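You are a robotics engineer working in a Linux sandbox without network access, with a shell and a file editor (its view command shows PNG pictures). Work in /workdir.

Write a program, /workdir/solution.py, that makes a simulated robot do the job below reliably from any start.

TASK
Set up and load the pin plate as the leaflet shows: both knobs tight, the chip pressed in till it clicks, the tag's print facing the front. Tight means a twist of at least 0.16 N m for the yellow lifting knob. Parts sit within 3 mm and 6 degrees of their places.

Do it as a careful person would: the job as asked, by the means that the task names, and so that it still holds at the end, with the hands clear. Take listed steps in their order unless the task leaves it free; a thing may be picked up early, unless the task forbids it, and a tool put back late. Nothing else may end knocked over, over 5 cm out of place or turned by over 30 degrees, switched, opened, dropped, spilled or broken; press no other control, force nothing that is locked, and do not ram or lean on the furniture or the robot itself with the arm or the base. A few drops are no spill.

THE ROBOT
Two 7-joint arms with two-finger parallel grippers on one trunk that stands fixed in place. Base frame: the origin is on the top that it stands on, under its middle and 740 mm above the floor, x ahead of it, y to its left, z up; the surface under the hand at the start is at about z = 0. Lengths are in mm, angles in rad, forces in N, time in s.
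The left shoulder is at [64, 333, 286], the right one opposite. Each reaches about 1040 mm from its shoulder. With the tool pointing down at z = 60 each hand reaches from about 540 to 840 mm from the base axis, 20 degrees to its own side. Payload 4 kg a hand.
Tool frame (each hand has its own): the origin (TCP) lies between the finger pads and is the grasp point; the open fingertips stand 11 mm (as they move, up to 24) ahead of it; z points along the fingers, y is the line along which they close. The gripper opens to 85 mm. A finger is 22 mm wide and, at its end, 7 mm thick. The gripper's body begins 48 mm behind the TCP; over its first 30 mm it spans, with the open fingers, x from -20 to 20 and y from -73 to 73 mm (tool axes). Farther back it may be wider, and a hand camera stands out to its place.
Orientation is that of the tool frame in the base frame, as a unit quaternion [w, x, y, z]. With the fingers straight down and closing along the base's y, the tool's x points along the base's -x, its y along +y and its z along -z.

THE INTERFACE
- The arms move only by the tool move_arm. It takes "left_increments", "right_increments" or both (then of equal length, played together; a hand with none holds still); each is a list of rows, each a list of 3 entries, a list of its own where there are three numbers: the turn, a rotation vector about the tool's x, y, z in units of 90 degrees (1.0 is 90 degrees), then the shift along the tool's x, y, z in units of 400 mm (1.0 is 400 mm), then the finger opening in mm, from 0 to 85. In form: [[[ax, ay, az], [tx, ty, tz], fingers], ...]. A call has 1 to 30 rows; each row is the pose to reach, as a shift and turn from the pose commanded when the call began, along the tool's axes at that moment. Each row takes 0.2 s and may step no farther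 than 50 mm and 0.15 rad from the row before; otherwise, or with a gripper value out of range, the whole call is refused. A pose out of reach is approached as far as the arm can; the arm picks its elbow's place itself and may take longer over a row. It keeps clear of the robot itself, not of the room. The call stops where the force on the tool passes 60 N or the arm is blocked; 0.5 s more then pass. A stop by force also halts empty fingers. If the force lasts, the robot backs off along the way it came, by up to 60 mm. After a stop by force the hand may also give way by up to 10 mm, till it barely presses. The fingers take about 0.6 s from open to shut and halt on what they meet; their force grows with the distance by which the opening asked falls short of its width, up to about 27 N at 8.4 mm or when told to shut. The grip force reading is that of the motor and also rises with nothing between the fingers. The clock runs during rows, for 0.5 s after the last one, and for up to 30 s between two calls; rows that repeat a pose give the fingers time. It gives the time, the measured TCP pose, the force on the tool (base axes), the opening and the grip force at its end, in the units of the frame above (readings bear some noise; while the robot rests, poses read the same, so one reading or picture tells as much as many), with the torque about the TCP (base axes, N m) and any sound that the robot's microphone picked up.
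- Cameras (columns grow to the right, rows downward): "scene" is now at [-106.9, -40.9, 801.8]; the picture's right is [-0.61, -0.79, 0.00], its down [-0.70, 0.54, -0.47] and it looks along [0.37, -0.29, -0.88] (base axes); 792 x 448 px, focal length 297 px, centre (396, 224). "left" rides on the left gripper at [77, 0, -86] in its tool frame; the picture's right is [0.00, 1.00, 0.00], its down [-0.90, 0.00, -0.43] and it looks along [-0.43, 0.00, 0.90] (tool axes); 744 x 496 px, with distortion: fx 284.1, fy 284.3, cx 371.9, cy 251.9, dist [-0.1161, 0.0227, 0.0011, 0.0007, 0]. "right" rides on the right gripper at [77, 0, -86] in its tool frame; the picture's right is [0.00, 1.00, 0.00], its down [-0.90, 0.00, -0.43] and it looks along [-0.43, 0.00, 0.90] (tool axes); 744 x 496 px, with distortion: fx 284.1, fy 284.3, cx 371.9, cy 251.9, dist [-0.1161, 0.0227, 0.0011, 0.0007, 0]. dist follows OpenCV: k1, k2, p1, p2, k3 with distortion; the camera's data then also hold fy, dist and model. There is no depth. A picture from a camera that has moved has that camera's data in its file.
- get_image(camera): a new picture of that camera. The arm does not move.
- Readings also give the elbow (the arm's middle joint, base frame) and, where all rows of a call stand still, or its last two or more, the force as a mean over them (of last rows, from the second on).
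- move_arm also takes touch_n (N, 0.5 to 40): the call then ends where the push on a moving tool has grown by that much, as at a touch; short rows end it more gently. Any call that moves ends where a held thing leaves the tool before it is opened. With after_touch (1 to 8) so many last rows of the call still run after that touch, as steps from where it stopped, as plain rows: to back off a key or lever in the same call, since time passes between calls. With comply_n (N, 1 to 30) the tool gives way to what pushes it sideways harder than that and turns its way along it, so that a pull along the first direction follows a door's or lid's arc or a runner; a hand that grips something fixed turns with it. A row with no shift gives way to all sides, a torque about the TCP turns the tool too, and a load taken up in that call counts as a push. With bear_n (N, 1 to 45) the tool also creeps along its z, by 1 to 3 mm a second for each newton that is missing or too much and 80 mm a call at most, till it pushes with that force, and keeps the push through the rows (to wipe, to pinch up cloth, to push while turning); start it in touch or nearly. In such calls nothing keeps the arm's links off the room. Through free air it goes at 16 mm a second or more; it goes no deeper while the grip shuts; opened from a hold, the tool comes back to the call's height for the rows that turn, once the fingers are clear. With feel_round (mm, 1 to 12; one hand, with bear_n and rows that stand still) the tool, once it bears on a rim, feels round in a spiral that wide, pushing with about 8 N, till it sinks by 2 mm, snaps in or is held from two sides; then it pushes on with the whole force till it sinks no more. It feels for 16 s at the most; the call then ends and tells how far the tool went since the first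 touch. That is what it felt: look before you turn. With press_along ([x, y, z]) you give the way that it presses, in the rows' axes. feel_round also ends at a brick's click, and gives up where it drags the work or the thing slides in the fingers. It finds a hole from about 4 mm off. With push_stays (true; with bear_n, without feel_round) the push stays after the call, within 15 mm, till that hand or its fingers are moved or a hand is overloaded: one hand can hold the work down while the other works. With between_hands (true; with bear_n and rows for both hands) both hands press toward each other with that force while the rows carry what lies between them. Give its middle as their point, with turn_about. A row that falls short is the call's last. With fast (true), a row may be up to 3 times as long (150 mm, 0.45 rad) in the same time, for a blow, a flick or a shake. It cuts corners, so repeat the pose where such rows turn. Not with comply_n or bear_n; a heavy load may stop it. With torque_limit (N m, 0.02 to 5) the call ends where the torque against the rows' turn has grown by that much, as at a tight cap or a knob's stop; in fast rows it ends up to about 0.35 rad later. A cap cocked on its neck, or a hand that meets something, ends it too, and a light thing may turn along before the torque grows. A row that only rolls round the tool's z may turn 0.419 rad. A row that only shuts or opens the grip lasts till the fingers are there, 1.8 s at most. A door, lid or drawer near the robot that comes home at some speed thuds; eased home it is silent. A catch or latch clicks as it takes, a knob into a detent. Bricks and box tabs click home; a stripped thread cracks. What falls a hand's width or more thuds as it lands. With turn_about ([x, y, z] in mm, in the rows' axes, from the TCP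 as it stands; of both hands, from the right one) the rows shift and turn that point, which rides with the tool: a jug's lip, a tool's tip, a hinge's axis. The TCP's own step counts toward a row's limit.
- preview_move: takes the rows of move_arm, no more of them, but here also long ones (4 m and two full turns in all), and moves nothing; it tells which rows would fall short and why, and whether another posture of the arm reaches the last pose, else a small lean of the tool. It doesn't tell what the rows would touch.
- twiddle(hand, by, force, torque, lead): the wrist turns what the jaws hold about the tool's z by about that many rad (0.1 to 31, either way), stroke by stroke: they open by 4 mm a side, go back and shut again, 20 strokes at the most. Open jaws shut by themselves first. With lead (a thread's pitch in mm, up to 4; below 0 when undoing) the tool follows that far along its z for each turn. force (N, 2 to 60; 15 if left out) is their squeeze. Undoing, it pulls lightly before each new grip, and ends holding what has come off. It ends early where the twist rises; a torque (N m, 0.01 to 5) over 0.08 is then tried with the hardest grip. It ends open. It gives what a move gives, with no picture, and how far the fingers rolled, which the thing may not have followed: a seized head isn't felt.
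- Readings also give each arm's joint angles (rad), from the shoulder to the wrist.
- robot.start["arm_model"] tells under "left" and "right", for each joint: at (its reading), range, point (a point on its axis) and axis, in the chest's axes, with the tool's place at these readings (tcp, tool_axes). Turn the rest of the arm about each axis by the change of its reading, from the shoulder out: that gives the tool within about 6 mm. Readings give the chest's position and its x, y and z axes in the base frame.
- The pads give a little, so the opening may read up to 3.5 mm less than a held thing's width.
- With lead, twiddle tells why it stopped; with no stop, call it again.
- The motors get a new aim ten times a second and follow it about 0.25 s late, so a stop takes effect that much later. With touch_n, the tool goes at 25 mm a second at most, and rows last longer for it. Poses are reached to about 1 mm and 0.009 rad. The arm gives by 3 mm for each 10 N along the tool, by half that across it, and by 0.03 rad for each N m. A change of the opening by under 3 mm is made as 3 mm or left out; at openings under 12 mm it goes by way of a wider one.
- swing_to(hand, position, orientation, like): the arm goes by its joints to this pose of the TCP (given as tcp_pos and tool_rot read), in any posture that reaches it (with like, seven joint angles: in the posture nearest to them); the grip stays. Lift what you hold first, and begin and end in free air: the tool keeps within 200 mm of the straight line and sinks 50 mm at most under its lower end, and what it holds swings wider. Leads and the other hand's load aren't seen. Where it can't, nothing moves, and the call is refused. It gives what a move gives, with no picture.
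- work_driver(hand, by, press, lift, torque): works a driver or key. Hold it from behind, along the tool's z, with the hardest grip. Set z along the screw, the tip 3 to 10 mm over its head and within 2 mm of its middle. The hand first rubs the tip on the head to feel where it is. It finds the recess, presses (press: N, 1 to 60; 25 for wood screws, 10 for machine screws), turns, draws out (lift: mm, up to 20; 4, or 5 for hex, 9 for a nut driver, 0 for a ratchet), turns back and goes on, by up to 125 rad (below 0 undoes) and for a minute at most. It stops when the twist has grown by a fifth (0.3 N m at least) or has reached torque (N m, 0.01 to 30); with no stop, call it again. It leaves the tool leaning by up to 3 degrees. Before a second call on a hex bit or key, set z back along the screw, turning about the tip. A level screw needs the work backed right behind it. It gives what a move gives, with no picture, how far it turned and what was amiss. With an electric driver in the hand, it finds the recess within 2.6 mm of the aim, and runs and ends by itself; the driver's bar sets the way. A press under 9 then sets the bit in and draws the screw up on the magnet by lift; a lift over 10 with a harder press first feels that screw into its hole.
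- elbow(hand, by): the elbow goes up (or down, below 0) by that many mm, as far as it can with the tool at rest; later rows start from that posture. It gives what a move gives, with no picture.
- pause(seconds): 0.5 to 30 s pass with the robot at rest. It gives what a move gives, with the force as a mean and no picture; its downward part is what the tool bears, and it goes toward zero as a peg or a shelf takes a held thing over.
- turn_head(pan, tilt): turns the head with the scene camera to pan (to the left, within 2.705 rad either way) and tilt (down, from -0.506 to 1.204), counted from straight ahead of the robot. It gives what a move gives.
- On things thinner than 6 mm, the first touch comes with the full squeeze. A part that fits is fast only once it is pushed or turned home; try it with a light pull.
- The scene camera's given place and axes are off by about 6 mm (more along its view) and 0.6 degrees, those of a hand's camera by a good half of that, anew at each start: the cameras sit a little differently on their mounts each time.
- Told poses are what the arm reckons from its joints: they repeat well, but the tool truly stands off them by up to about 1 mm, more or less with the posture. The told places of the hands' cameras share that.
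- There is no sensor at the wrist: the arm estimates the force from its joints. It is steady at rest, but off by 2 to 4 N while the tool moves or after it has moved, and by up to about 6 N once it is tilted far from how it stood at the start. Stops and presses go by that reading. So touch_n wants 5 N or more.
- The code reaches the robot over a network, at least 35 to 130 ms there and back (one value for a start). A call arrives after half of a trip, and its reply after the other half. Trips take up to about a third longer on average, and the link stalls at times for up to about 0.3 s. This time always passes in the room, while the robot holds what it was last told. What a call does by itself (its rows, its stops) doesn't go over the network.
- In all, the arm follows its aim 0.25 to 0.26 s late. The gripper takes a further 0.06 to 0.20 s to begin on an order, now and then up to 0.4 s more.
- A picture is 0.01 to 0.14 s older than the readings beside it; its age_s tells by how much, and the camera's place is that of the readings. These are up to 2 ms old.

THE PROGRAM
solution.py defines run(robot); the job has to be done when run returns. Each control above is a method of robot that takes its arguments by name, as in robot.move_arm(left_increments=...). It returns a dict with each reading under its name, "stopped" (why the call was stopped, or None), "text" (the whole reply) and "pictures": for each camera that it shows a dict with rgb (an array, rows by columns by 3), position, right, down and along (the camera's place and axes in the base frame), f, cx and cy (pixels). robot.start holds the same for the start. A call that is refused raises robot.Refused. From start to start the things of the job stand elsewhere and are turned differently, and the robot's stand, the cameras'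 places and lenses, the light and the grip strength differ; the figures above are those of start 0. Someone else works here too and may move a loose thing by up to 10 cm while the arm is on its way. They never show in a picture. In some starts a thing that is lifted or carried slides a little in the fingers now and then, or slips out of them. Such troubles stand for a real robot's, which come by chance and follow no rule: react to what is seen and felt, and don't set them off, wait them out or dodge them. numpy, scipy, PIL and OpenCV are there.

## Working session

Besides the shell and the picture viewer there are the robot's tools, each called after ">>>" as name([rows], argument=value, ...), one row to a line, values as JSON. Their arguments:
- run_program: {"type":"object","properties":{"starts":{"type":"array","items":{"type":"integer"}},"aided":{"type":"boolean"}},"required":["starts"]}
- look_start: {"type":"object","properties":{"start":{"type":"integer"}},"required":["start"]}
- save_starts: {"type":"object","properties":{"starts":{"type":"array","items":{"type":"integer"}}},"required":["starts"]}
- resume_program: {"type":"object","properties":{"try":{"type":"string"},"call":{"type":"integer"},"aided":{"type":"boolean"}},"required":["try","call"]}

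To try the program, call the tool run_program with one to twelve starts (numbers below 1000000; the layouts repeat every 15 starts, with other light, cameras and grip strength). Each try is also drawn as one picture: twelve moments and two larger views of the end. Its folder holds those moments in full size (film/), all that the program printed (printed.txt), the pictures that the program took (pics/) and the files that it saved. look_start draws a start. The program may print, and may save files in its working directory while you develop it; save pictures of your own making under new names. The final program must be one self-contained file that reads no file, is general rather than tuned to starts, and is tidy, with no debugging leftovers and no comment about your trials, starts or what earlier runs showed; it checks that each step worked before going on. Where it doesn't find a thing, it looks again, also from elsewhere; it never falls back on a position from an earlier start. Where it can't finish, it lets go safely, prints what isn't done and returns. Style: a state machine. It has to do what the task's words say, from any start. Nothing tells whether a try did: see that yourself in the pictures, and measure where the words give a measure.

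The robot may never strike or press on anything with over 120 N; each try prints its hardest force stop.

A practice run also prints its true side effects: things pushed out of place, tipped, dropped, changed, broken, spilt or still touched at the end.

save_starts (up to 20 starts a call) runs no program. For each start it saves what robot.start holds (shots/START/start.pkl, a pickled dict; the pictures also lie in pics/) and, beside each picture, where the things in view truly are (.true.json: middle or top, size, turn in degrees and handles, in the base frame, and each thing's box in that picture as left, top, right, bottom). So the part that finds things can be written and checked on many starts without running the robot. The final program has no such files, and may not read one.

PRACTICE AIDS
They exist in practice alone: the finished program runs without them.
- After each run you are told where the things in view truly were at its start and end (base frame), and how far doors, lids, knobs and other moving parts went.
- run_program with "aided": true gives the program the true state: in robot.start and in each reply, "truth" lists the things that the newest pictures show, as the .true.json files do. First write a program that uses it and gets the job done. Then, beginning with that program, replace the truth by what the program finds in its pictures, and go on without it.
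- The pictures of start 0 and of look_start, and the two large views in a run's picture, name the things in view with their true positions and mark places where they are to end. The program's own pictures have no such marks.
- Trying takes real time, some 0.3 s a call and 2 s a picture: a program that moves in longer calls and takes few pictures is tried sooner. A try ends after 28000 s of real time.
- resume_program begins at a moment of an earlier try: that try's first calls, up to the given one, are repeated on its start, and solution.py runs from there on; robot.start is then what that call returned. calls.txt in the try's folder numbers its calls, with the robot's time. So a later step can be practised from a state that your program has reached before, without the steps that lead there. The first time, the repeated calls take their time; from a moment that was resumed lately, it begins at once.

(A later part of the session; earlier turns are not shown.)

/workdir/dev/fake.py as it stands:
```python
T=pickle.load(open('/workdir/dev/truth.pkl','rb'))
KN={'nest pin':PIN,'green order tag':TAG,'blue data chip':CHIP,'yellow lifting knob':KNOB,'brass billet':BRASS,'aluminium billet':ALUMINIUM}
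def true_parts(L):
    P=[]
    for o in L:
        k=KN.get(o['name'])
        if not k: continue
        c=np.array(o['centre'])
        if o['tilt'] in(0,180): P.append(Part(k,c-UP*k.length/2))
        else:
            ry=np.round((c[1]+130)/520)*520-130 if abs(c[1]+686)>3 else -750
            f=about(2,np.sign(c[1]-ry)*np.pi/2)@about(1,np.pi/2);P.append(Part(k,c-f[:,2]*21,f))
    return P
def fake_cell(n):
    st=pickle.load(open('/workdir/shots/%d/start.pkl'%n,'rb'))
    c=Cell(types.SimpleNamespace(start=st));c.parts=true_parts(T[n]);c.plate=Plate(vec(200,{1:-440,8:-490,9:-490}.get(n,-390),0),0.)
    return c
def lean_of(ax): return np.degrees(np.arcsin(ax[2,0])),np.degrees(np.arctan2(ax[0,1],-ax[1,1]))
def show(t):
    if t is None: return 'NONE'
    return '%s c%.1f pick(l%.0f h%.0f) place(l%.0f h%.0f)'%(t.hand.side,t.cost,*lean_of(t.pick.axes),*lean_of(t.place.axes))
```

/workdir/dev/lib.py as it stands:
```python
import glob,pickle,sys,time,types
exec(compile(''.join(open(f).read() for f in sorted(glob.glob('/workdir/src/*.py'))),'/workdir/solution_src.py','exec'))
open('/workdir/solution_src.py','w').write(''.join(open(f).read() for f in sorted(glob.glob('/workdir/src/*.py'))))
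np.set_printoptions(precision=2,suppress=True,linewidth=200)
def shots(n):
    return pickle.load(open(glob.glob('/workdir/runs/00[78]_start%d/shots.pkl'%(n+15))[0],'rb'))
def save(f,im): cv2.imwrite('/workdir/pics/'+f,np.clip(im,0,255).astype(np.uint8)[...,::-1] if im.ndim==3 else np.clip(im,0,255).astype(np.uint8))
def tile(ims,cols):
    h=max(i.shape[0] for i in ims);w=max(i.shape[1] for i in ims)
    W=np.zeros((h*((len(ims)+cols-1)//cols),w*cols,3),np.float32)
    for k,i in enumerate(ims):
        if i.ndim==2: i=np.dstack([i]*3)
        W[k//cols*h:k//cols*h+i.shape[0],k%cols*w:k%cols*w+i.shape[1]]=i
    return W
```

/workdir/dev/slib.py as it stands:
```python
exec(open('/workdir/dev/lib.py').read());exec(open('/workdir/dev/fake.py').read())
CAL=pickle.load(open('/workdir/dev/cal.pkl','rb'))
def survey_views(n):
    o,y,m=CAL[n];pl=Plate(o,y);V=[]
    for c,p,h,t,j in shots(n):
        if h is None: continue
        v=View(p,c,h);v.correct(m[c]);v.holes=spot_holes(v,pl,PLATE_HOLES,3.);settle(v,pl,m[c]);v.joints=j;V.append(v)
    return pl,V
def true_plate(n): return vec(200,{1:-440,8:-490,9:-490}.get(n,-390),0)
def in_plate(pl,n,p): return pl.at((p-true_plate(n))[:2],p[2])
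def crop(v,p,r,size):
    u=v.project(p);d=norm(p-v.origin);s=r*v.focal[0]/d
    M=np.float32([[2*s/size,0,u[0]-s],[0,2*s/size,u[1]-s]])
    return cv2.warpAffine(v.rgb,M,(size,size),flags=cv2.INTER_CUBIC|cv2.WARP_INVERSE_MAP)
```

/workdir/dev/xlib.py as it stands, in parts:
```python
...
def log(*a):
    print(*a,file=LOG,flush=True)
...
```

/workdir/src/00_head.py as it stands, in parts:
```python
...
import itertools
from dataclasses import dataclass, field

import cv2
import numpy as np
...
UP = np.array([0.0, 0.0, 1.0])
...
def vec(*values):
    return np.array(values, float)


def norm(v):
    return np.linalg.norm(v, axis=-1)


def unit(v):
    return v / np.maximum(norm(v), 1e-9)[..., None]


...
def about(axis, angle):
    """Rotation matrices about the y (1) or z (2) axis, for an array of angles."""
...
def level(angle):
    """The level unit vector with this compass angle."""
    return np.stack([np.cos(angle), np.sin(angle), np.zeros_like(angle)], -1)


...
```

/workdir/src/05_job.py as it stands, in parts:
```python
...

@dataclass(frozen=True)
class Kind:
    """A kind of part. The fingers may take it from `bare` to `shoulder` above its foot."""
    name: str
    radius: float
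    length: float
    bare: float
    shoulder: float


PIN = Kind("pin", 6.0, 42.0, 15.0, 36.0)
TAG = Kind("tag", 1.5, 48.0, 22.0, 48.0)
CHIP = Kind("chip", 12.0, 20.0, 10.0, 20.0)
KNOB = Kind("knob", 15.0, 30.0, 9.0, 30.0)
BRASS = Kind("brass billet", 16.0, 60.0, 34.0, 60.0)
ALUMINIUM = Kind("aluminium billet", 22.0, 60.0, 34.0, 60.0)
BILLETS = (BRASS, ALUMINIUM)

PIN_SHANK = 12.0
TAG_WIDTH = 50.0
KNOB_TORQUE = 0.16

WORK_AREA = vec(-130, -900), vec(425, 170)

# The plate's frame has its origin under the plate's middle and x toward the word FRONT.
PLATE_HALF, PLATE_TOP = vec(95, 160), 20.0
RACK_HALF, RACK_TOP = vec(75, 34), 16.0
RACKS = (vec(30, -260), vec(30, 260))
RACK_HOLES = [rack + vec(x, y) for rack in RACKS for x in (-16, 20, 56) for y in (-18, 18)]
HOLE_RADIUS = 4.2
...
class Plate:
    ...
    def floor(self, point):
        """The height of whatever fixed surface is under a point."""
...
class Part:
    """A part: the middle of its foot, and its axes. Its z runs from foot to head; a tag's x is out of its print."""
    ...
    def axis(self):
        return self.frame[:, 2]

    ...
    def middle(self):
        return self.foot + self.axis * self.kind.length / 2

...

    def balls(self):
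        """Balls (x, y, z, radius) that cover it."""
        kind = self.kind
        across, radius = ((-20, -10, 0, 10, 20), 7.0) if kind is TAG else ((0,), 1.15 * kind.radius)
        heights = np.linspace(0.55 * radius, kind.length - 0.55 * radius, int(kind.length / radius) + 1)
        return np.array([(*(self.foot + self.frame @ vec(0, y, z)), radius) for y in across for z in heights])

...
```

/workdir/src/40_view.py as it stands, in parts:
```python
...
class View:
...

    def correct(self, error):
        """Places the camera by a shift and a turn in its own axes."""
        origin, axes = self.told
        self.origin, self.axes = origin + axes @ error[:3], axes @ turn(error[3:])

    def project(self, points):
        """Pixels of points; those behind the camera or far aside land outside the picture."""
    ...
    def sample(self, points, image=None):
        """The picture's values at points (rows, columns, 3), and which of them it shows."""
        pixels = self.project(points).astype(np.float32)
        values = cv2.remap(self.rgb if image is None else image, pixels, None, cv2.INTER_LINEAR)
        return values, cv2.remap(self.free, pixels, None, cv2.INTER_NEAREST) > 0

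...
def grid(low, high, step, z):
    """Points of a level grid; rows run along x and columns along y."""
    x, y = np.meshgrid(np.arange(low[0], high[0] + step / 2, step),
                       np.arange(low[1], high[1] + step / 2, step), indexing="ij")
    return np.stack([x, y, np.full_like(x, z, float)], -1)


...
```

View /workdir/pics/m.png

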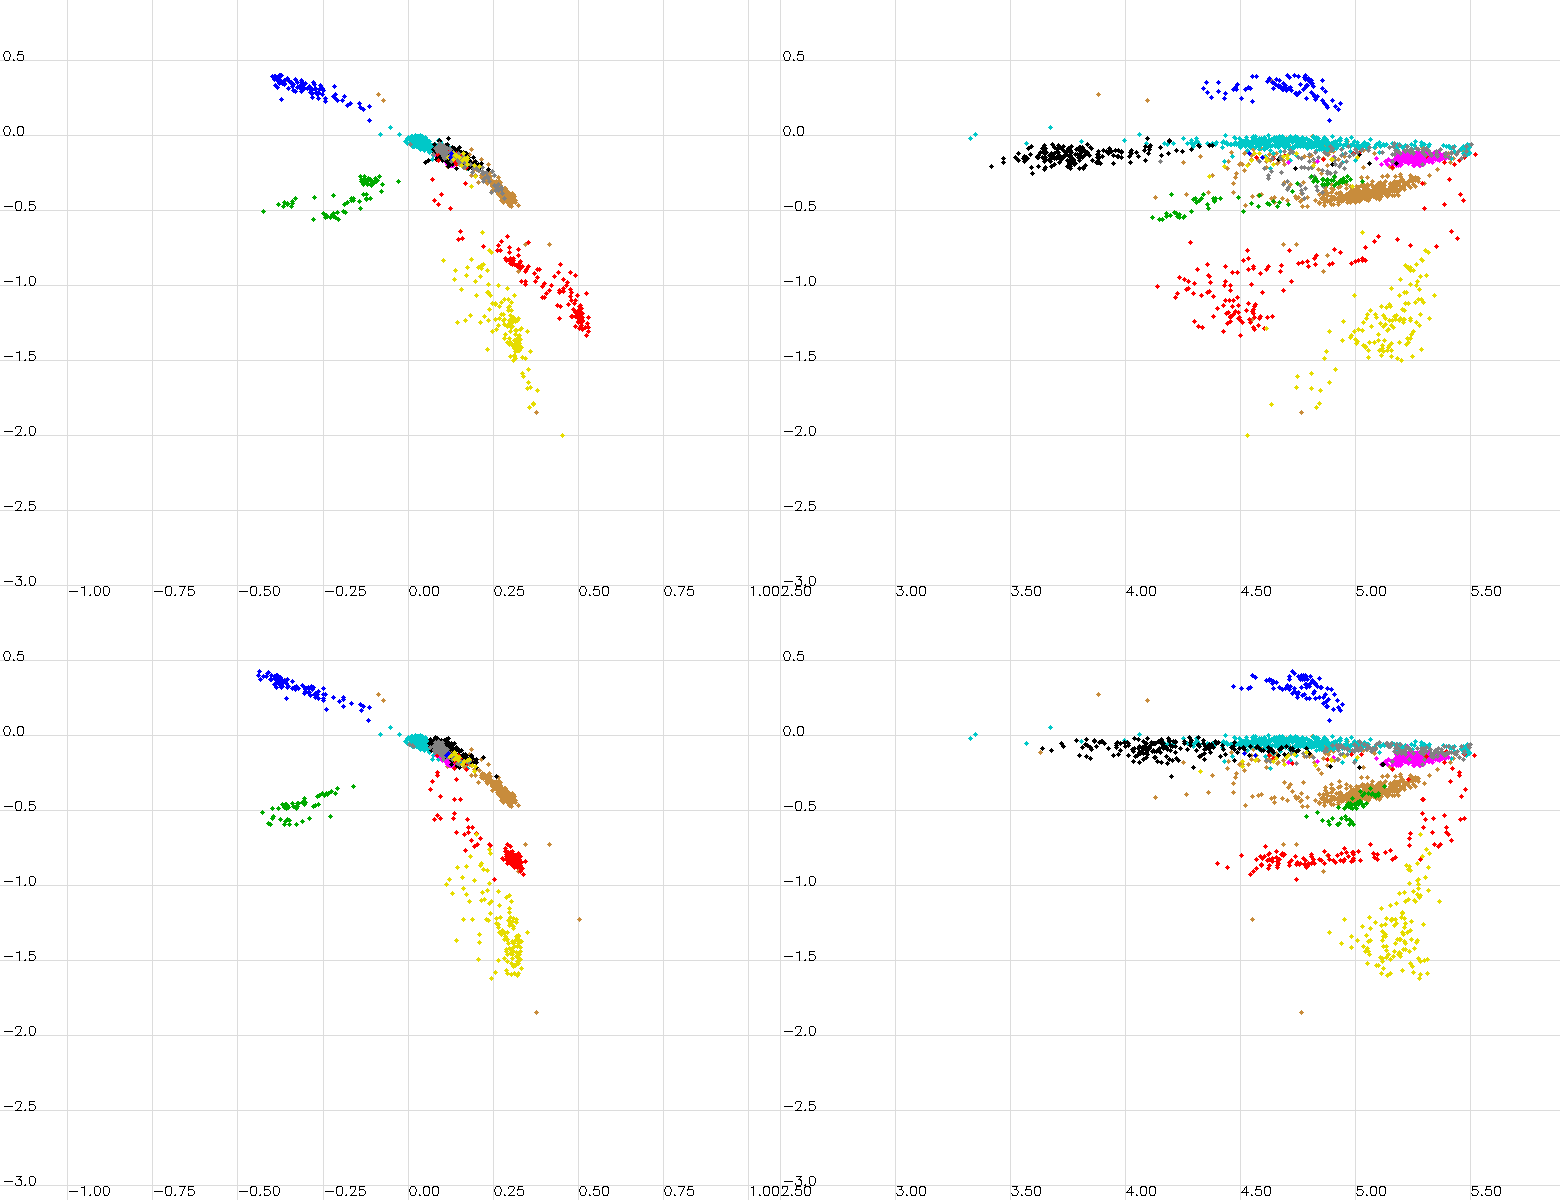

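```bash
cd /workdir; python3 - <<'E'
s=open('src/05_job.py').read()
a=s.index('@dataclass(frozen=True)');b=s.index('WORK_AREA')
s=s[:a]+'''@dataclass(frozen=True)
class Kind:
    """A kind of part. Its profile lists (height, radius) from foot to head; the tag's radius
    is half its thickness. The fingers take it between the two heights of `body`."""
    name: str
    profile: tuple
    body: tuple

    @property
    def radius(self):
        return max(radius for _, radius in self.profile)

    @property
    def length(self):
        return self.profile[-1][0]


PIN = Kind("pin", ((0, 4.0), (12, 4.0), (12, 6.0), (36, 6.0), (42, 3.0)), (12, 36))
TAG = Kind("tag", ((0, 1.5), (48, 1.5)), (0, 48))
CHIP = Kind("chip", ((0, 12.0), (20, 12.0)), (0, 20))
KNOB = Kind("knob", ((0, 8.0), (8, 8.0), (8, 14.6), (30, 14.6)), (8, 30))
BRASS = Kind("brass billet", ((0, 16.0), (60, 16.0)), (0, 60))
ALUMINIUM = Kind("aluminium billet", ((0, 22.0), (60, 22.0)), (0, 60))
BILLETS = (BRASS, ALUMINIUM)

PIN_SHANK = 12.0
TAG_WIDTH = 50.0

'''+s[b:]
s=s.replace('''    def balls(self):
        """Balls (x, y, z, radius) that cover it."""''','''    def moved(self, shift, spin=0.0):
        """The part shifted, and turned about the plumb line through its middle."""
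        frame = about(2, spin) @ self.frame
        return Part(self.kind, self.middle + shift - frame[:, 2] * self.kind.length / 2, frame)

    def contains(self, points, margin=0.0):
        x, y, z = np.moveaxis((points - self.foot) @ self.frame, -1, 0)
        radius = np.interp(z, *zip(*self.kind.profile)) + margin
        within = (np.abs(x) < radius) & (np.abs(y) < TAG_WIDTH / 2 + margin) if self.kind is TAG else np.hypot(x, y) < radius
        return within & (z > -margin) & (z < self.kind.length + margin)

    def balls(self):
        """Balls (x, y, z, radius) that cover it."""''')
open('src/05_job.py','w').write(s)

s=open('src/40_view.py').read()
s=s.replace('''    def correct(self, error):''','''    @cached_property
    def edges(self):
        """Each pixel's edge as a vector at twice the angle of its normal, of length 0 to 1."""
        tone = cv2.GaussianBlur(np.log(self.rgb + 25), (0, 0), 0.8)
        gx, gy = cv2.Sobel(tone, -1, 1, 0) / 8, cv2.Sobel(tone, -1, 0, 1) / 8
        steep = np.sqrt((gx ** 2 + gy ** 2).sum(-1)) + 1e-6
        doubled = np.dstack([(gx ** 2 - gy ** 2).sum(-1), 2 * (gx * gy).sum(-1)])
        return doubled * (self.free / (steep * (steep + 0.06)))[..., None]

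    @cached_property
    def tints(self):
        """How much redder, bluer and lighter than the bench's wood each pixel is, as logarithms."""
        r, g, b = np.moveaxis(np.log(cv2.GaussianBlur(self.rgb, (0, 0), 0.8) + 5), -1, 0)
        tints = np.dstack([r - g, b - g, g])
        values, shown = self.sample(grid(*WORK_AREA, 6.0, 0.0), tints)
        red, blue, light = np.moveaxis(values, -1, 0)
        wooden = shown & (red > 0.08) & (red - blue > 0.3) & (blue > -0.6) & (light > 4.2)
        return tints - (np.median(values[wooden], 0) if wooden.sum() > 50 else vec(0.2, -0.3, 5.0))

    def correct(self, error):''')
open('src/40_view.py','w').write(s)
s=open('src/00_head.py').read()
s=s.replace("from dataclasses import dataclass, field\n","from dataclasses import dataclass, field\nfrom functools import cached_property\n")
open('src/00_head.py','w').write(s)
E
cat > src/44_parts.py <<'E'
# ----------------------------------------- finding parts by their outlines

COLOURS = {
    PIN: lambda red, blue, light: light < -0.7,
    TAG: lambda red, blue, light: (red < -0.28) & (blue < 0.18),
    CHIP: lambda red, blue, light: (blue > 0.47) & (light > -0.9),
    KNOB: lambda red, blue, light: (blue < -0.3) & (blue < -0.5 - 1.8 * red),
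    BRASS: lambda red, blue, light: (blue < -0.2) & (blue > -0.65 - 1.8 * red),
    ALUMINIUM: lambda red, blue, light: (red < -0.1) & (blue > 0.15) & (blue < 0.45) & (light > -0.6),
}


def outline(part, eye, plate):
    """The ends (n, 2, 3) of short pieces of the part's edges, as far as they are in sight from `eye`."""
    kind = part.kind
    if kind is TAG:
        corners = np.array(list(itertools.product((-kind.radius, kind.radius), (-TAG_WIDTH / 2, TAG_WIDTH / 2), (0, kind.length))))
        lines = [(a, b) for a, b in itertools.combinations(corners, 2) if (a != b).sum() == 1]
        chains = []
    else:
        x, y, _ = (eye - part.foot) @ part.frame
        aside = np.arccos(min(kind.radius / max(np.hypot(x, y), 1e-6), 1))
        lines = [(r * out + z * UP, next_r * out + next_z * UP)
                 for out in level(np.arctan2(y, x) + vec(-aside, aside))
                 for (z, r), (next_z, next_r) in zip(kind.profile, kind.profile[1:]) if next_z > z]
        chains = [r * level(np.linspace(0, 2 * np.pi, 25)) + z * UP for z, r in kind.profile]
    chains += [np.linspace(a, b, int(norm(b - a) / 3) + 2) for a, b in lines]
    ends = part.foot + np.concatenate([np.stack([chain[:-1], chain[1:]], 1) for chain in chains]) @ part.frame.T
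    middles = ends.mean(1)
    sight = middles + unit(eye - middles) * vec(1.5, 3, 5, 8, 12, 18, 25, 35)[:, None, None]
    return ends[~part.contains(sight, -0.35).any(0) & (middles[:, 2] > plate.floor(middles) - 2)]


def agreement(part, views, plate, trials):
    """How well (up to 1) the part's outline lies on edges in the views, after each trial (x, y, turn)."""
    total, weight = np.zeros(len(trials)), 30.0
    for view in views:
        u, v = view.project(part.middle)
        if not (0 < u < view.free.shape[1] and 0 < v < view.free.shape[0]):
            continue
        ends = outline(part, view.origin, plate)
        middles = ends.mean(1)
        pixels = view.project(middles)
        du, dv = (view.project(ends[:, 1]) - view.project(ends[:, 0])).T
        length = np.hypot(du, dv) + 1e-6
        flows = [vec(1, 0, 0), vec(0, 1, 0), np.cross(UP, middles - part.middle)]
        slopes = np.stack([view.project(middles + 0.01 * flow) - pixels for flow in flows]) / 0.01
        maps = (pixels + np.tensordot(trials, slopes, 1)).astype(np.float32)
        edges = cv2.remap(view.edges, maps, None, cv2.INTER_LINEAR)
        total += edges[..., 0] @ ((dv ** 2 - du ** 2) / length) - edges[..., 1] @ (2 * du * dv / length)
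        weight += length @ view.sample(middles[None])[1][0]
    return total / weight


def fit(part, views, plate, reach, passes=2):
    """Slides and turns a part on its floor till its outline suits the views best. Gives it, with its score."""
    step = min(1.3 * norm(view.origin - part.middle) / view.focal[0] for view in views)
    span = 0.0 if part.kind is not TAG and abs(part.axis[2]) > 0.9 else 0.13
    for _ in range(passes):
        shifts = np.linspace(-reach, reach, 2 * int(np.ceil(reach / step)) + 1)
        trials = np.array(list(itertools.product(shifts, shifts, np.linspace(-span, span, 5 if span else 1))))
        scores = agreement(part, views, plate, trials)
        x, y, spin = trials[scores.argmax()]
        part = part.moved(vec(x, y, 0), spin)
        reach, step, span = 1.5 * step, step / 4, span / 3
    return part, scores.max()


def resting(kind, lying):
    """The ways that a part can rest on a flat top: the height of its middle, and its frames."""
    ends = (0.0, np.pi) if len(kind.profile) > 2 else (0.0,)
    headings = np.arange(0, np.pi, np.pi / 12) if lying or kind is TAG else (0.0,)
    frames = [about(2, heading) @ about(1, end - lying * np.pi / 2) for heading in headings for end in ends]
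    return kind.radius if lying else kind.length / 2, frames


def share(views, points, colour):
    """Of the views that show each point, the share in which it has a colour."""
    votes, count = 0.0, 0.0
    for view in views:
        tints, shown = view.sample(points, view.tints)
        votes, count = votes + shown * colour(*np.moveaxis(tints, -1, 0)), count + shown
    return (votes / np.maximum(count, 2)).astype(np.float32)


def seeds(kind, height, views, plate):
    """Places where the middle of such a part may be at this height over the floor, the likeliest first."""
    step = 2.0
    points = grid(*WORK_AREA, step, 0.0)
    points[..., 2] = plate.floor(points) + height
    votes = share(views, points + max(height - 5, 0) * UP, COLOURS[kind])
    core = cv2.blur(votes, (max(int(kind.radius / step), 2),) * 2)
    rank = cv2.GaussianBlur(votes, (0, 0), 6 / step) - 0.5 * cv2.GaussianBlur(votes, (0, 0), 30 / step) + core
    rank[core < 0.55] = 0
    while rank.max() > 0:
        i, j = np.unravel_index(rank.argmax(), rank.shape)
        cv2.circle(rank, (int(j), int(i)), int(13 / step), 0, -1)
        yield points[i, j]


E
cat > dev/t20.py <<'E'
exec(open('/workdir/dev/slib.py').read())
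for n in map(int,sys.argv[1:]):
    pl,V=survey_views(n);out=[]
    for p in true_parts(T[n]):
        p=Part(p.kind,in_plate(pl,n,p.foot),p.frame)
        t=time.time();q,s=fit(p,V,pl,5)
        out.append((p.kind.name,s,q.middle-p.middle,p.upright))
    print(n,'pins',np.array([o[1] for o in out if o[0]=='pin']),'err',np.abs([o[2] for o in out if o[0]=='pin']).max(0)[:2])
    print('   ',' | '.join('%s %.2f %s'%(o[0][:4],o[1],o[2][:2].round(1)) for o in out if o[0]!='pin' or not o[3]),'%.2fs'%(time.time()-t))
E
python3 dev/t20.py 0 1 2 3 4 5 6 7 8 10 11 12 13 14
```

```text
0 pins [0.55 0.55 0.54 0.58 0.57 0.56 0.57 0.55 0.57 0.55 0.55 0.53] err [0.52 0.37]
    bras 0.66 [0.4 1.2] | alum 0.49 [ 0.  -0.4] | alum 0.55 [ 1.2 -0.4] | bras 0.62 [0. 0.] | tag 0.57 [0. 0.] | knob 0.55 [0.8 0.8] | knob 0.46 [ 1.2 -0.8] | chip 0.55 [-0.4 -0.5] 0.01s
1 pins [0.52 0.56 0.53 0.59 0.59 0.6  0.53 0.54 0.53 0.59 0.58 0.56] err [0.38 0.39]
    bras 0.60 [ 0.  -0.5] | alum 0.52 [ 0.  -0.7] | alum 0.49 [0.5 1.2] | bras 0.46 [0.4 0. ] | knob 0.56 [0.5 2.1] | knob 0.43 [0.4 0. ] | chip 0.69 [-0.3  0. ] 0.01s
2 pins [0.56 0.55 0.56 0.58 0.58 0.56 0.57 0.56 0.46 0.56 0.55 0.54] err [0.89 0.92]
    pin 0.46 [0.  0.9] | bras 0.57 [1.2 0.4] | alum 0.50 [ 0.8 -0.4] | alum 0.51 [0. 1.] | bras 0.43 [ 0.3 -0.7] | tag 0.57 [-0.4  0. ] | knob 0.56 [1.2 0. ] | knob 0.43 [0.3 0. ] | chip 0.66 [-0.7  0.4] 0.01s
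3 pins [0.56 0.57 0.56 0.6  0.59 0.58 0.57 0.55 0.6  0.57 0.56 0.55] err [0.37 0.37]
    bras 0.54 [0.  0.4] | alum 0.47 [ 0.  -1.3] | alum 0.50 [0.9 0.5] | bras 0.45 [0.4 0. ] | tag 0.58 [0.  0.6] | knob 0.47 [0.9 0.4] | knob 0.40 [0.  0.8] | chip 0.69 [-0.4 -0.4] 0.01s
4 pins [0.57 0.55 0.56 0.59 0.57 0.55 0.58 0.56 0.55 0.56 0.57 0.54] err [0.37 0.37]
    bras 0.64 [0.  0.4] | alum 0.52 [0.3 0. ] | alum 0.52 [-0.5  0.5] | bras 0.61 [ 0.4 -1.2] | tag 0.57 [0. 0.] | knob 0.46 [1.2 0.4] | knob 0.46 [ 0.9 -0.4] | chip 0.68 [0. 0.] 0.01s
5 pins [0.42 0.61 0.55 0.6  0.6  0.58 0.58 0.56 0.55 0.57 0.56 0.54] err [0.73 0.39]
    pin 0.42 [ 0.4 -0.4] | bras 0.61 [0.4 0.4] | alum 0.50 [0. 0.] | alum 0.54 [0.8 0.8] | bras 0.58 [ 0.4 -1.2] | tag 0.56 [0.  0.4] | knob 0.44 [1.7 0.8] | knob 0.49 [ 0.8 -0.4] | chip 0.70 [-0.4  0. ] 0.01s
6 pins [0.57 0.59 0.57 0.61 0.61 0.59 0.59 0.55 0.61 0.59 0.57 0.57] err [0.38 0.38]
    bras 0.65 [0.3 0.7] | alum 0.40 [ 0.5 -0.9] | alum 0.52 [-0.4  0. ] | bras 0.61 [0.  0.3] | tag 0.58 [0. 0.] | knob 0.46 [1.2 0.8] | knob 0.47 [ 1.2 -0.8] | chip 0.67 [ 0.4 -0.7] 0.01s
7 pins [0.57 0.58 0.57 0.47 0.62 0.58 0.59 0.54 0.59 0.58 0.58 0.55] err [0.37 0.89]
    pin 0.47 [ 0.4 -0.9] | bras 0.65 [0.  0.8] | alum 0.39 [0.4 0.4] | alum 0.52 [1.2 0.5] | bras 0.65 [ 0.  -0.6] | tag 0.59 [-0.3  0. ] | knob 0.46 [0.4 0.4] | knob 0.50 [ 1.7 -0.5] | chip 0.70 [ 0.  -0.4] 0.01s
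8 pins [0.56 0.58 0.56 0.59 0.57 0.58 0.57 0.58 0.57 0.56 0.59 0.58] err [0.34 0.33]
    bras 0.62 [0.  0.9] | alum 0.48 [ 0.  -0.4] | alum 0.55 [0.  0.4] | bras 0.47 [1.2 0.4] | tag 0.59 [0.4 0.8] | knob 0.54 [0.5 0.7] | knob 0.46 [ 0.4 -0.4] | chip 0.66 [-0.6 -0.3] 0.01s
10 pins [0.55 0.54 0.54 0.59 0.57 0.57 0.56 0.51 0.54 0.55 0.54 0.54] err [0.37 0.36]
    bras 0.59 [ 0.4 -0.4] | alum 0.48 [ 0.  -0.8] | alum 0.45 [1.2 0.4] | bras 0.60 [ 0.  -1.7] | tag 0.57 [-0.5  0.4] | knob 0.55 [0.8 0.8] | knob 0.50 [ 0.7 -0.4] 0.01s
11 pins [0.54 0.55 0.56 0.56 0.55 0.53 0.56 0.53 0.56 0.53 0.52 0.51] err [0.88 0.35]
    bras 0.61 [1.3 0.9] | alum 0.48 [-0.4  0. ] | alum 0.43 [ 0.4 -0.4] | bras 0.62 [ 0.  -0.8] | tag 0.54 [-0.3  0.3] | knob 0.51 [0.8 0.4] | knob 0.47 [0.9 0. ] | chip 0.67 [-0.7 -0.5] 0.01s
12 pins [0.57 0.58 0.56 0.61 0.6  0.59 0.6  0.56 0.59 0.56 0.59 0.56] err [0.73 0.36]
    bras 0.62 [0.3 0.7] | alum 0.41 [ 0.4 -0.4] | alum 0.49 [1.2 0.4] | bras 0.63 [ 0.  -0.9] | tag 0.58 [0.4 0. ] | knob 0.55 [1.1 1.1] | knob 0.47 [ 0.4 -0.8] | chip 0.58 [-0.4 -0.4] 0.01s
13 pins [0.57 0.56 0.55 0.6  0.6  0.59 0.57 0.53 0.53 0.56 0.58 0.55] err [0.63 0.35]
    bras 0.63 [0.3 0.3] | alum 0.48 [-0.4 -1.2] | alum 0.50 [-0.4  1.7] | bras 0.60 [ 0.  -1.2] | tag 0.59 [-0.5  0.4] | knob 0.43 [1.7 0.8] | knob 0.42 [0.5 0.4] | chip 0.69 [0.3 0. ] 0.01s
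14 pins [0.57 0.58 0.58 0.62 0.6  0.6  0.6  0.57 0.57 0.59 0.58 0.53] err [0.51 0.36]
    bras 0.64 [0.4 0. ] | alum 0.54 [-0.3 -0.3] | alum 0.43 [0.5 0. ] | bras 0.62 [ 0.  -1.3] | tag 0.59 [0. 0.] | knob 0.45 [0.8 0.4] | knob 0.46 [1.2 0. ] | chip 0.70 [ 0.  -0.4] 0.01s
```

```bash
cd /workdir; cat > dev/t21.py <<'E'
exec(open('/workdir/dev/slib.py').read())
for n in map(int,sys.argv[1:]):
    pl,V=survey_views(n);TP=[Part(p.kind,in_plate(pl,n,p.foot),p.frame) for p in true_parts(T[n])]
    print('layout',n)
    for kind in (PIN,TAG,CHIP,KNOB,BRASS,ALUMINIUM):
        for lying in (False,True):
            t=time.time();height,frames=resting(kind,lying);out=[]
            for k,seed in enumerate(seeds(kind,height,V,pl)):
                if k>=25: break
                best=max((fit(Part(kind,seed-f[:,2]*kind.length/2,f),V,pl,9,1) for f in frames),key=lambda r:r[1])
                q,s=fit(best[0],V,pl,2)
                near=min(TP,key=lambda p:norm(p.middle-q.middle))
                d=norm(near.middle-q.middle)
                out.append((s,k,'TRUE' if d<3 and near.kind is kind and near.axis@q.axis>(.98 if len(kind.profile)>2 else -2) else near.kind.name[:4]+'%d'%d if d<40 else '(%d,%d)'%tuple(q.middle[:2])))
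            out.sort(reverse=True)
            print('  ',kind.name[:5],'lying' if lying else 'up   ',len(out),'%.0fs'%(time.time()-t),' '.join('%.2f#%d%s'%o for o in out[:7]))
E
(python3 dev/t21.py 2 8 > /tmp/a.txt &  python3 dev/t21.py 7 10 > /tmp/b.txt; wait); cat /tmp/a.txt /tmp/b.txt
cat > dev/t22.py <<'E'
exec(open('/workdir/dev/slib.py').read())
ims=[]
for n in range(15):
    if n==9: continue
    pl,V=survey_views(n)
    G=grid((-300,-950),(440,300),3,0)
    w=share(V,G,lambda r,b,l:(abs(r)<.09)&(abs(b)<.14)&(l>-.8))
    im=np.dstack([w*255]*3);cv2.putText(im,str(n),(5,25),0,.9,(255,0,255),2);ims.append(im)
save('m.png',tile(ims,4))
E
python3 dev/t22.py
```

```text
layout 2
   pin up    25 1s 0.13#21(303,-871) 0.12#5(-46,-17) 0.11#15(391,-816) 0.10#3(19,35) 0.09#8(15,45) 0.08#13(419,-748) 0.08#6(420,-781)
   pin lying 25 5s 0.22#24(-48,5) 0.20#1(420,-770) 0.20#18(302,-872) 0.20#4(421,-762) 0.19#0(419,-784) 0.18#15(-57,14) 0.18#23(-57,14)
   tag up    1 0s 0.26#0tag14
   tag lying 7 1s 0.30#2tag17 0.29#6tag17 0.28#0tag16 0.25#1tag15 0.21#3tag23 0.17#5tag24 0.16#4tag14
   chip up    25 0s 0.66#0TRUE 0.12#13(428,-793) 0.10#20(427,-662) 0.10#19(428,-448) 0.10#12(430,-145) 0.10#9(429,-442) 0.10#15(429,-416)
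   chip lying 25 3s 0.43#0TRUE 0.18#11(428,-43) 0.16#18(427,-144) 0.16#5(427,-444) 0.15#16(427,-283) 0.15#24(427,-88) 0.15#2(428,19)
   knob up    10 0s 0.57#5TRUE 0.56#7TRUE 0.56#3TRUE 0.56#0TRUE 0.56#2TRUE 0.43#6TRUE 0.43#1TRUE
   knob lying 10 2s 0.29#0knob1 0.28#7knob3 0.28#5knob3 0.27#3knob5 0.26#9knob4 0.26#1knob5 0.26#6knob5
   brass up    14 0s 0.57#5TRUE 0.57#1TRUE 0.57#2TRUE 0.57#0TRUE 0.57#6TRUE 0.57#4TRUE 0.43#9TRUE
   brass lying 18 2s 0.18#3bras19 0.18#9bras20 0.18#1bras21 0.18#15bras21 0.16#2bras14 0.16#4bras21 0.16#0bras14
   alumi up    25 0s 0.51#9TRUE 0.51#4TRUE 0.51#0TRUE 0.51#2TRUE 0.50#3TRUE 0.50#1TRUE 0.50#7TRUE
   alumi lying 25 2s 0.22#14(-56,-654) 0.22#1(-54,-662) 0.21#24(-34,-499) 0.18#2(-40,-660) 0.18#11(-30,-640) 0.18#10(-30,-640) 0.18#4(-30,-651)
layout 8
   pin up    25 1s 0.15#23(-51,-5) 0.14#4(-51,-6) 0.13#19(209,113) 0.12#8(-41,-18) 0.09#24(422,-830) 0.09#6(423,-814) 0.07#22(-24,49)
   pin lying 25 7s 0.29#2(296,115) 0.29#9(296,115) 0.24#1(216,115) 0.24#24pin13 0.23#6(225,114) 0.23#17pin13 0.21#14(424,-814)
   tag up    0 0s 
   tag lying 6 1s 0.37#0tag15 0.37#2tag15 0.26#1tag12 0.18#4tag16 0.15#5tag20 0.05#3tag35
   chip up    25 0s 0.66#0TRUE 0.20#20(132,139) 0.18#1(137,154) 0.15#8(133,166) 0.10#14(430,-444) 0.10#21(430,-100) 0.10#6(429,-444)
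   chip lying 25 3s 0.39#0TRUE 0.23#4(133,136) 0.16#11(427,-27) 0.15#6(428,-444) 0.15#20(429,-673) 0.15#13(429,-385) 0.15#19(428,-660)
   knob up    10 0s 0.54#3TRUE 0.54#5TRUE 0.54#8TRUE 0.54#1TRUE 0.54#4TRUE 0.54#0TRUE 0.46#2TRUE
   knob lying 10 2s 0.32#4knob3 0.32#0knob3 0.31#8knob3 0.27#9knob3 0.26#3knob0 0.26#7knob3 0.26#1knob0
   brass up    17 0s 0.62#0TRUE 0.62#2TRUE 0.62#7TRUE 0.62#1TRUE 0.59#13TRUE 0.59#3TRUE 0.50#14TRUE
   brass lying 19 2s 0.22#11bras20 0.22#1bras19 0.22#5bras20 0.22#6bras19 0.20#0bras15 0.20#18bras27 0.19#9bras14
   alumi up    25 0s 0.55#0TRUE 0.55#6TRUE 0.55#2TRUE 0.55#5TRUE 0.48#8TRUE 0.48#1TRUE 0.48#3TRUE
   alumi lying 25 3s 0.28#21(-61,-481) 0.26#14(-59,-477) 0.18#0alum8 0.18#2(-79,-615) 0.17#5(-76,-608) 0.17#4(-76,-607) 0.17#1alum14
layout 7
   pin up    25 1s 0.18#9(-40,-39) 0.13#7(-46,-17) 0.10#6(19,38) 0.10#18(0,42) 0.09#3(19,37) 0.08#15(422,-797) 0.08#12(422,-797)
   pin lying 25 4s 0.20#1(293,-872) 0.19#10(270,-873) 0.19#8(270,-873) 0.18#3(185,-873) 0.18#13(248,-874) 0.18#7(191,-873) 0.18#4(-18,-50)
   tag up    1 0s 0.32#0tag13
   tag lying 6 1s 0.31#1tag16 0.29#3tag17 0.23#0tag12 0.22#2tag14 0.18#5tag24 0.17#4tag25
   chip up    25 0s 0.70#0TRUE 0.11#24(428,-111) 0.11#10(428,-111) 0.11#22(428,-668) 0.11#17(427,-536) 0.11#15(427,-536) 0.10#9(428,-122)
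   chip lying 25 3s 0.42#0TRUE 0.17#23(425,-29) 0.16#10(427,-119) 0.16#20(426,-179) 0.15#17(426,-731) 0.15#9(425,-4) 0.15#8(425,-4)
   knob up    8 0s 0.50#1TRUE 0.50#2TRUE 0.50#3TRUE 0.50#0TRUE 0.46#6TRUE 0.46#7TRUE 0.46#4TRUE
   knob lying 9 2s 0.32#0knob3 0.32#2knob4 0.31#4knob4 0.30#6knob4 0.30#1knob4 0.26#3knob2 0.22#8knob6
   brass up    13 0s 0.66#6TRUE 0.65#7TRUE 0.65#1TRUE 0.65#2TRUE 0.65#0TRUE 0.65#10TRUE 0.65#9TRUE
   brass lying 18 2s 0.28#2bras21 0.28#5bras21 0.27#12bras21 0.27#16bras21 0.27#0bras20 0.25#15bras21 0.24#6bras20
   alumi up    25 0s 0.52#0TRUE 0.52#2TRUE 0.52#1TRUE 0.52#16TRUE 0.40#8TRUE 0.39#3TRUE 0.39#5TRUE
   alumi lying 25 3s 0.29#3(-36,-669) 0.29#9(-36,-669) 0.29#6(-36,-669) 0.24#2(-60,-682) 0.23#1(-49,-680) 0.20#22(-41,-589) 0.17#0alum17
layout 10
   pin up    25 1s 0.11#7(-43,-21) 0.10#1(420,-751) 0.09#8(17,41) 0.09#23(408,-811) 0.09#4(23,34) 0.09#12(419,-783) 0.09#5(420,-783)
   pin lying 25 4s 0.23#1(420,-783) 0.22#0(420,-786) 0.21#4(420,-797) 0.20#5(420,-812) 0.19#2(421,-759) 0.18#13(292,-872) 0.18#11(293,-872)
   tag up    1 0s 0.38#0tag13
   tag lying 6 1s 0.31#1tag16 0.31#2tag16 0.23#0tag12 0.22#5tag15 0.20#4tag22 0.17#3tag12
   chip up    25 0s 0.67#0(171,-130) 0.13#18(425,-773) 0.12#7(426,-736) 0.12#6(426,-736) 0.11#10(427,-669) 0.10#22(430,-495) 0.10#19(428,-687)
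   chip lying 25 3s 0.43#0(172,-132) 0.19#19(426,-21) 0.17#13(428,-110) 0.16#20(428,-173) 0.16#17(427,-141) 0.16#11(427,-141) 0.15#16(427,-161)
   knob up    11 0s 0.55#5TRUE 0.55#2TRUE 0.55#8TRUE 0.55#9TRUE 0.55#0TRUE 0.55#6TRUE 0.51#7TRUE
   knob lying 11 3s 0.30#5knob1 0.30#3knob1 0.29#0knob4 0.29#6knob5 0.29#9knob6 0.28#8knob1 0.23#2knob4
   brass up    13 0s 0.61#4TRUE 0.61#11TRUE 0.61#10TRUE 0.61#8TRUE 0.59#5TRUE 0.59#0TRUE 0.59#7TRUE
   brass lying 22 2s 0.28#11bras20 0.28#7bras20 0.28#17bras20 0.28#10bras19 0.25#5bras21 0.25#1bras21 0.25#4bras20
   alumi up    25 0s 0.48#5TRUE 0.48#3TRUE 0.48#0TRUE 0.48#2TRUE 0.48#21TRUE 0.46#1TRUE 0.45#11TRUE
   alumi lying 25 3s 0.20#8alum12 0.20#3alum12 0.18#18(-47,-575) 0.18#9(-47,-575) 0.18#2(-47,-575) 0.18#5(-46,-575) 0.17#17(-48,-410)
```

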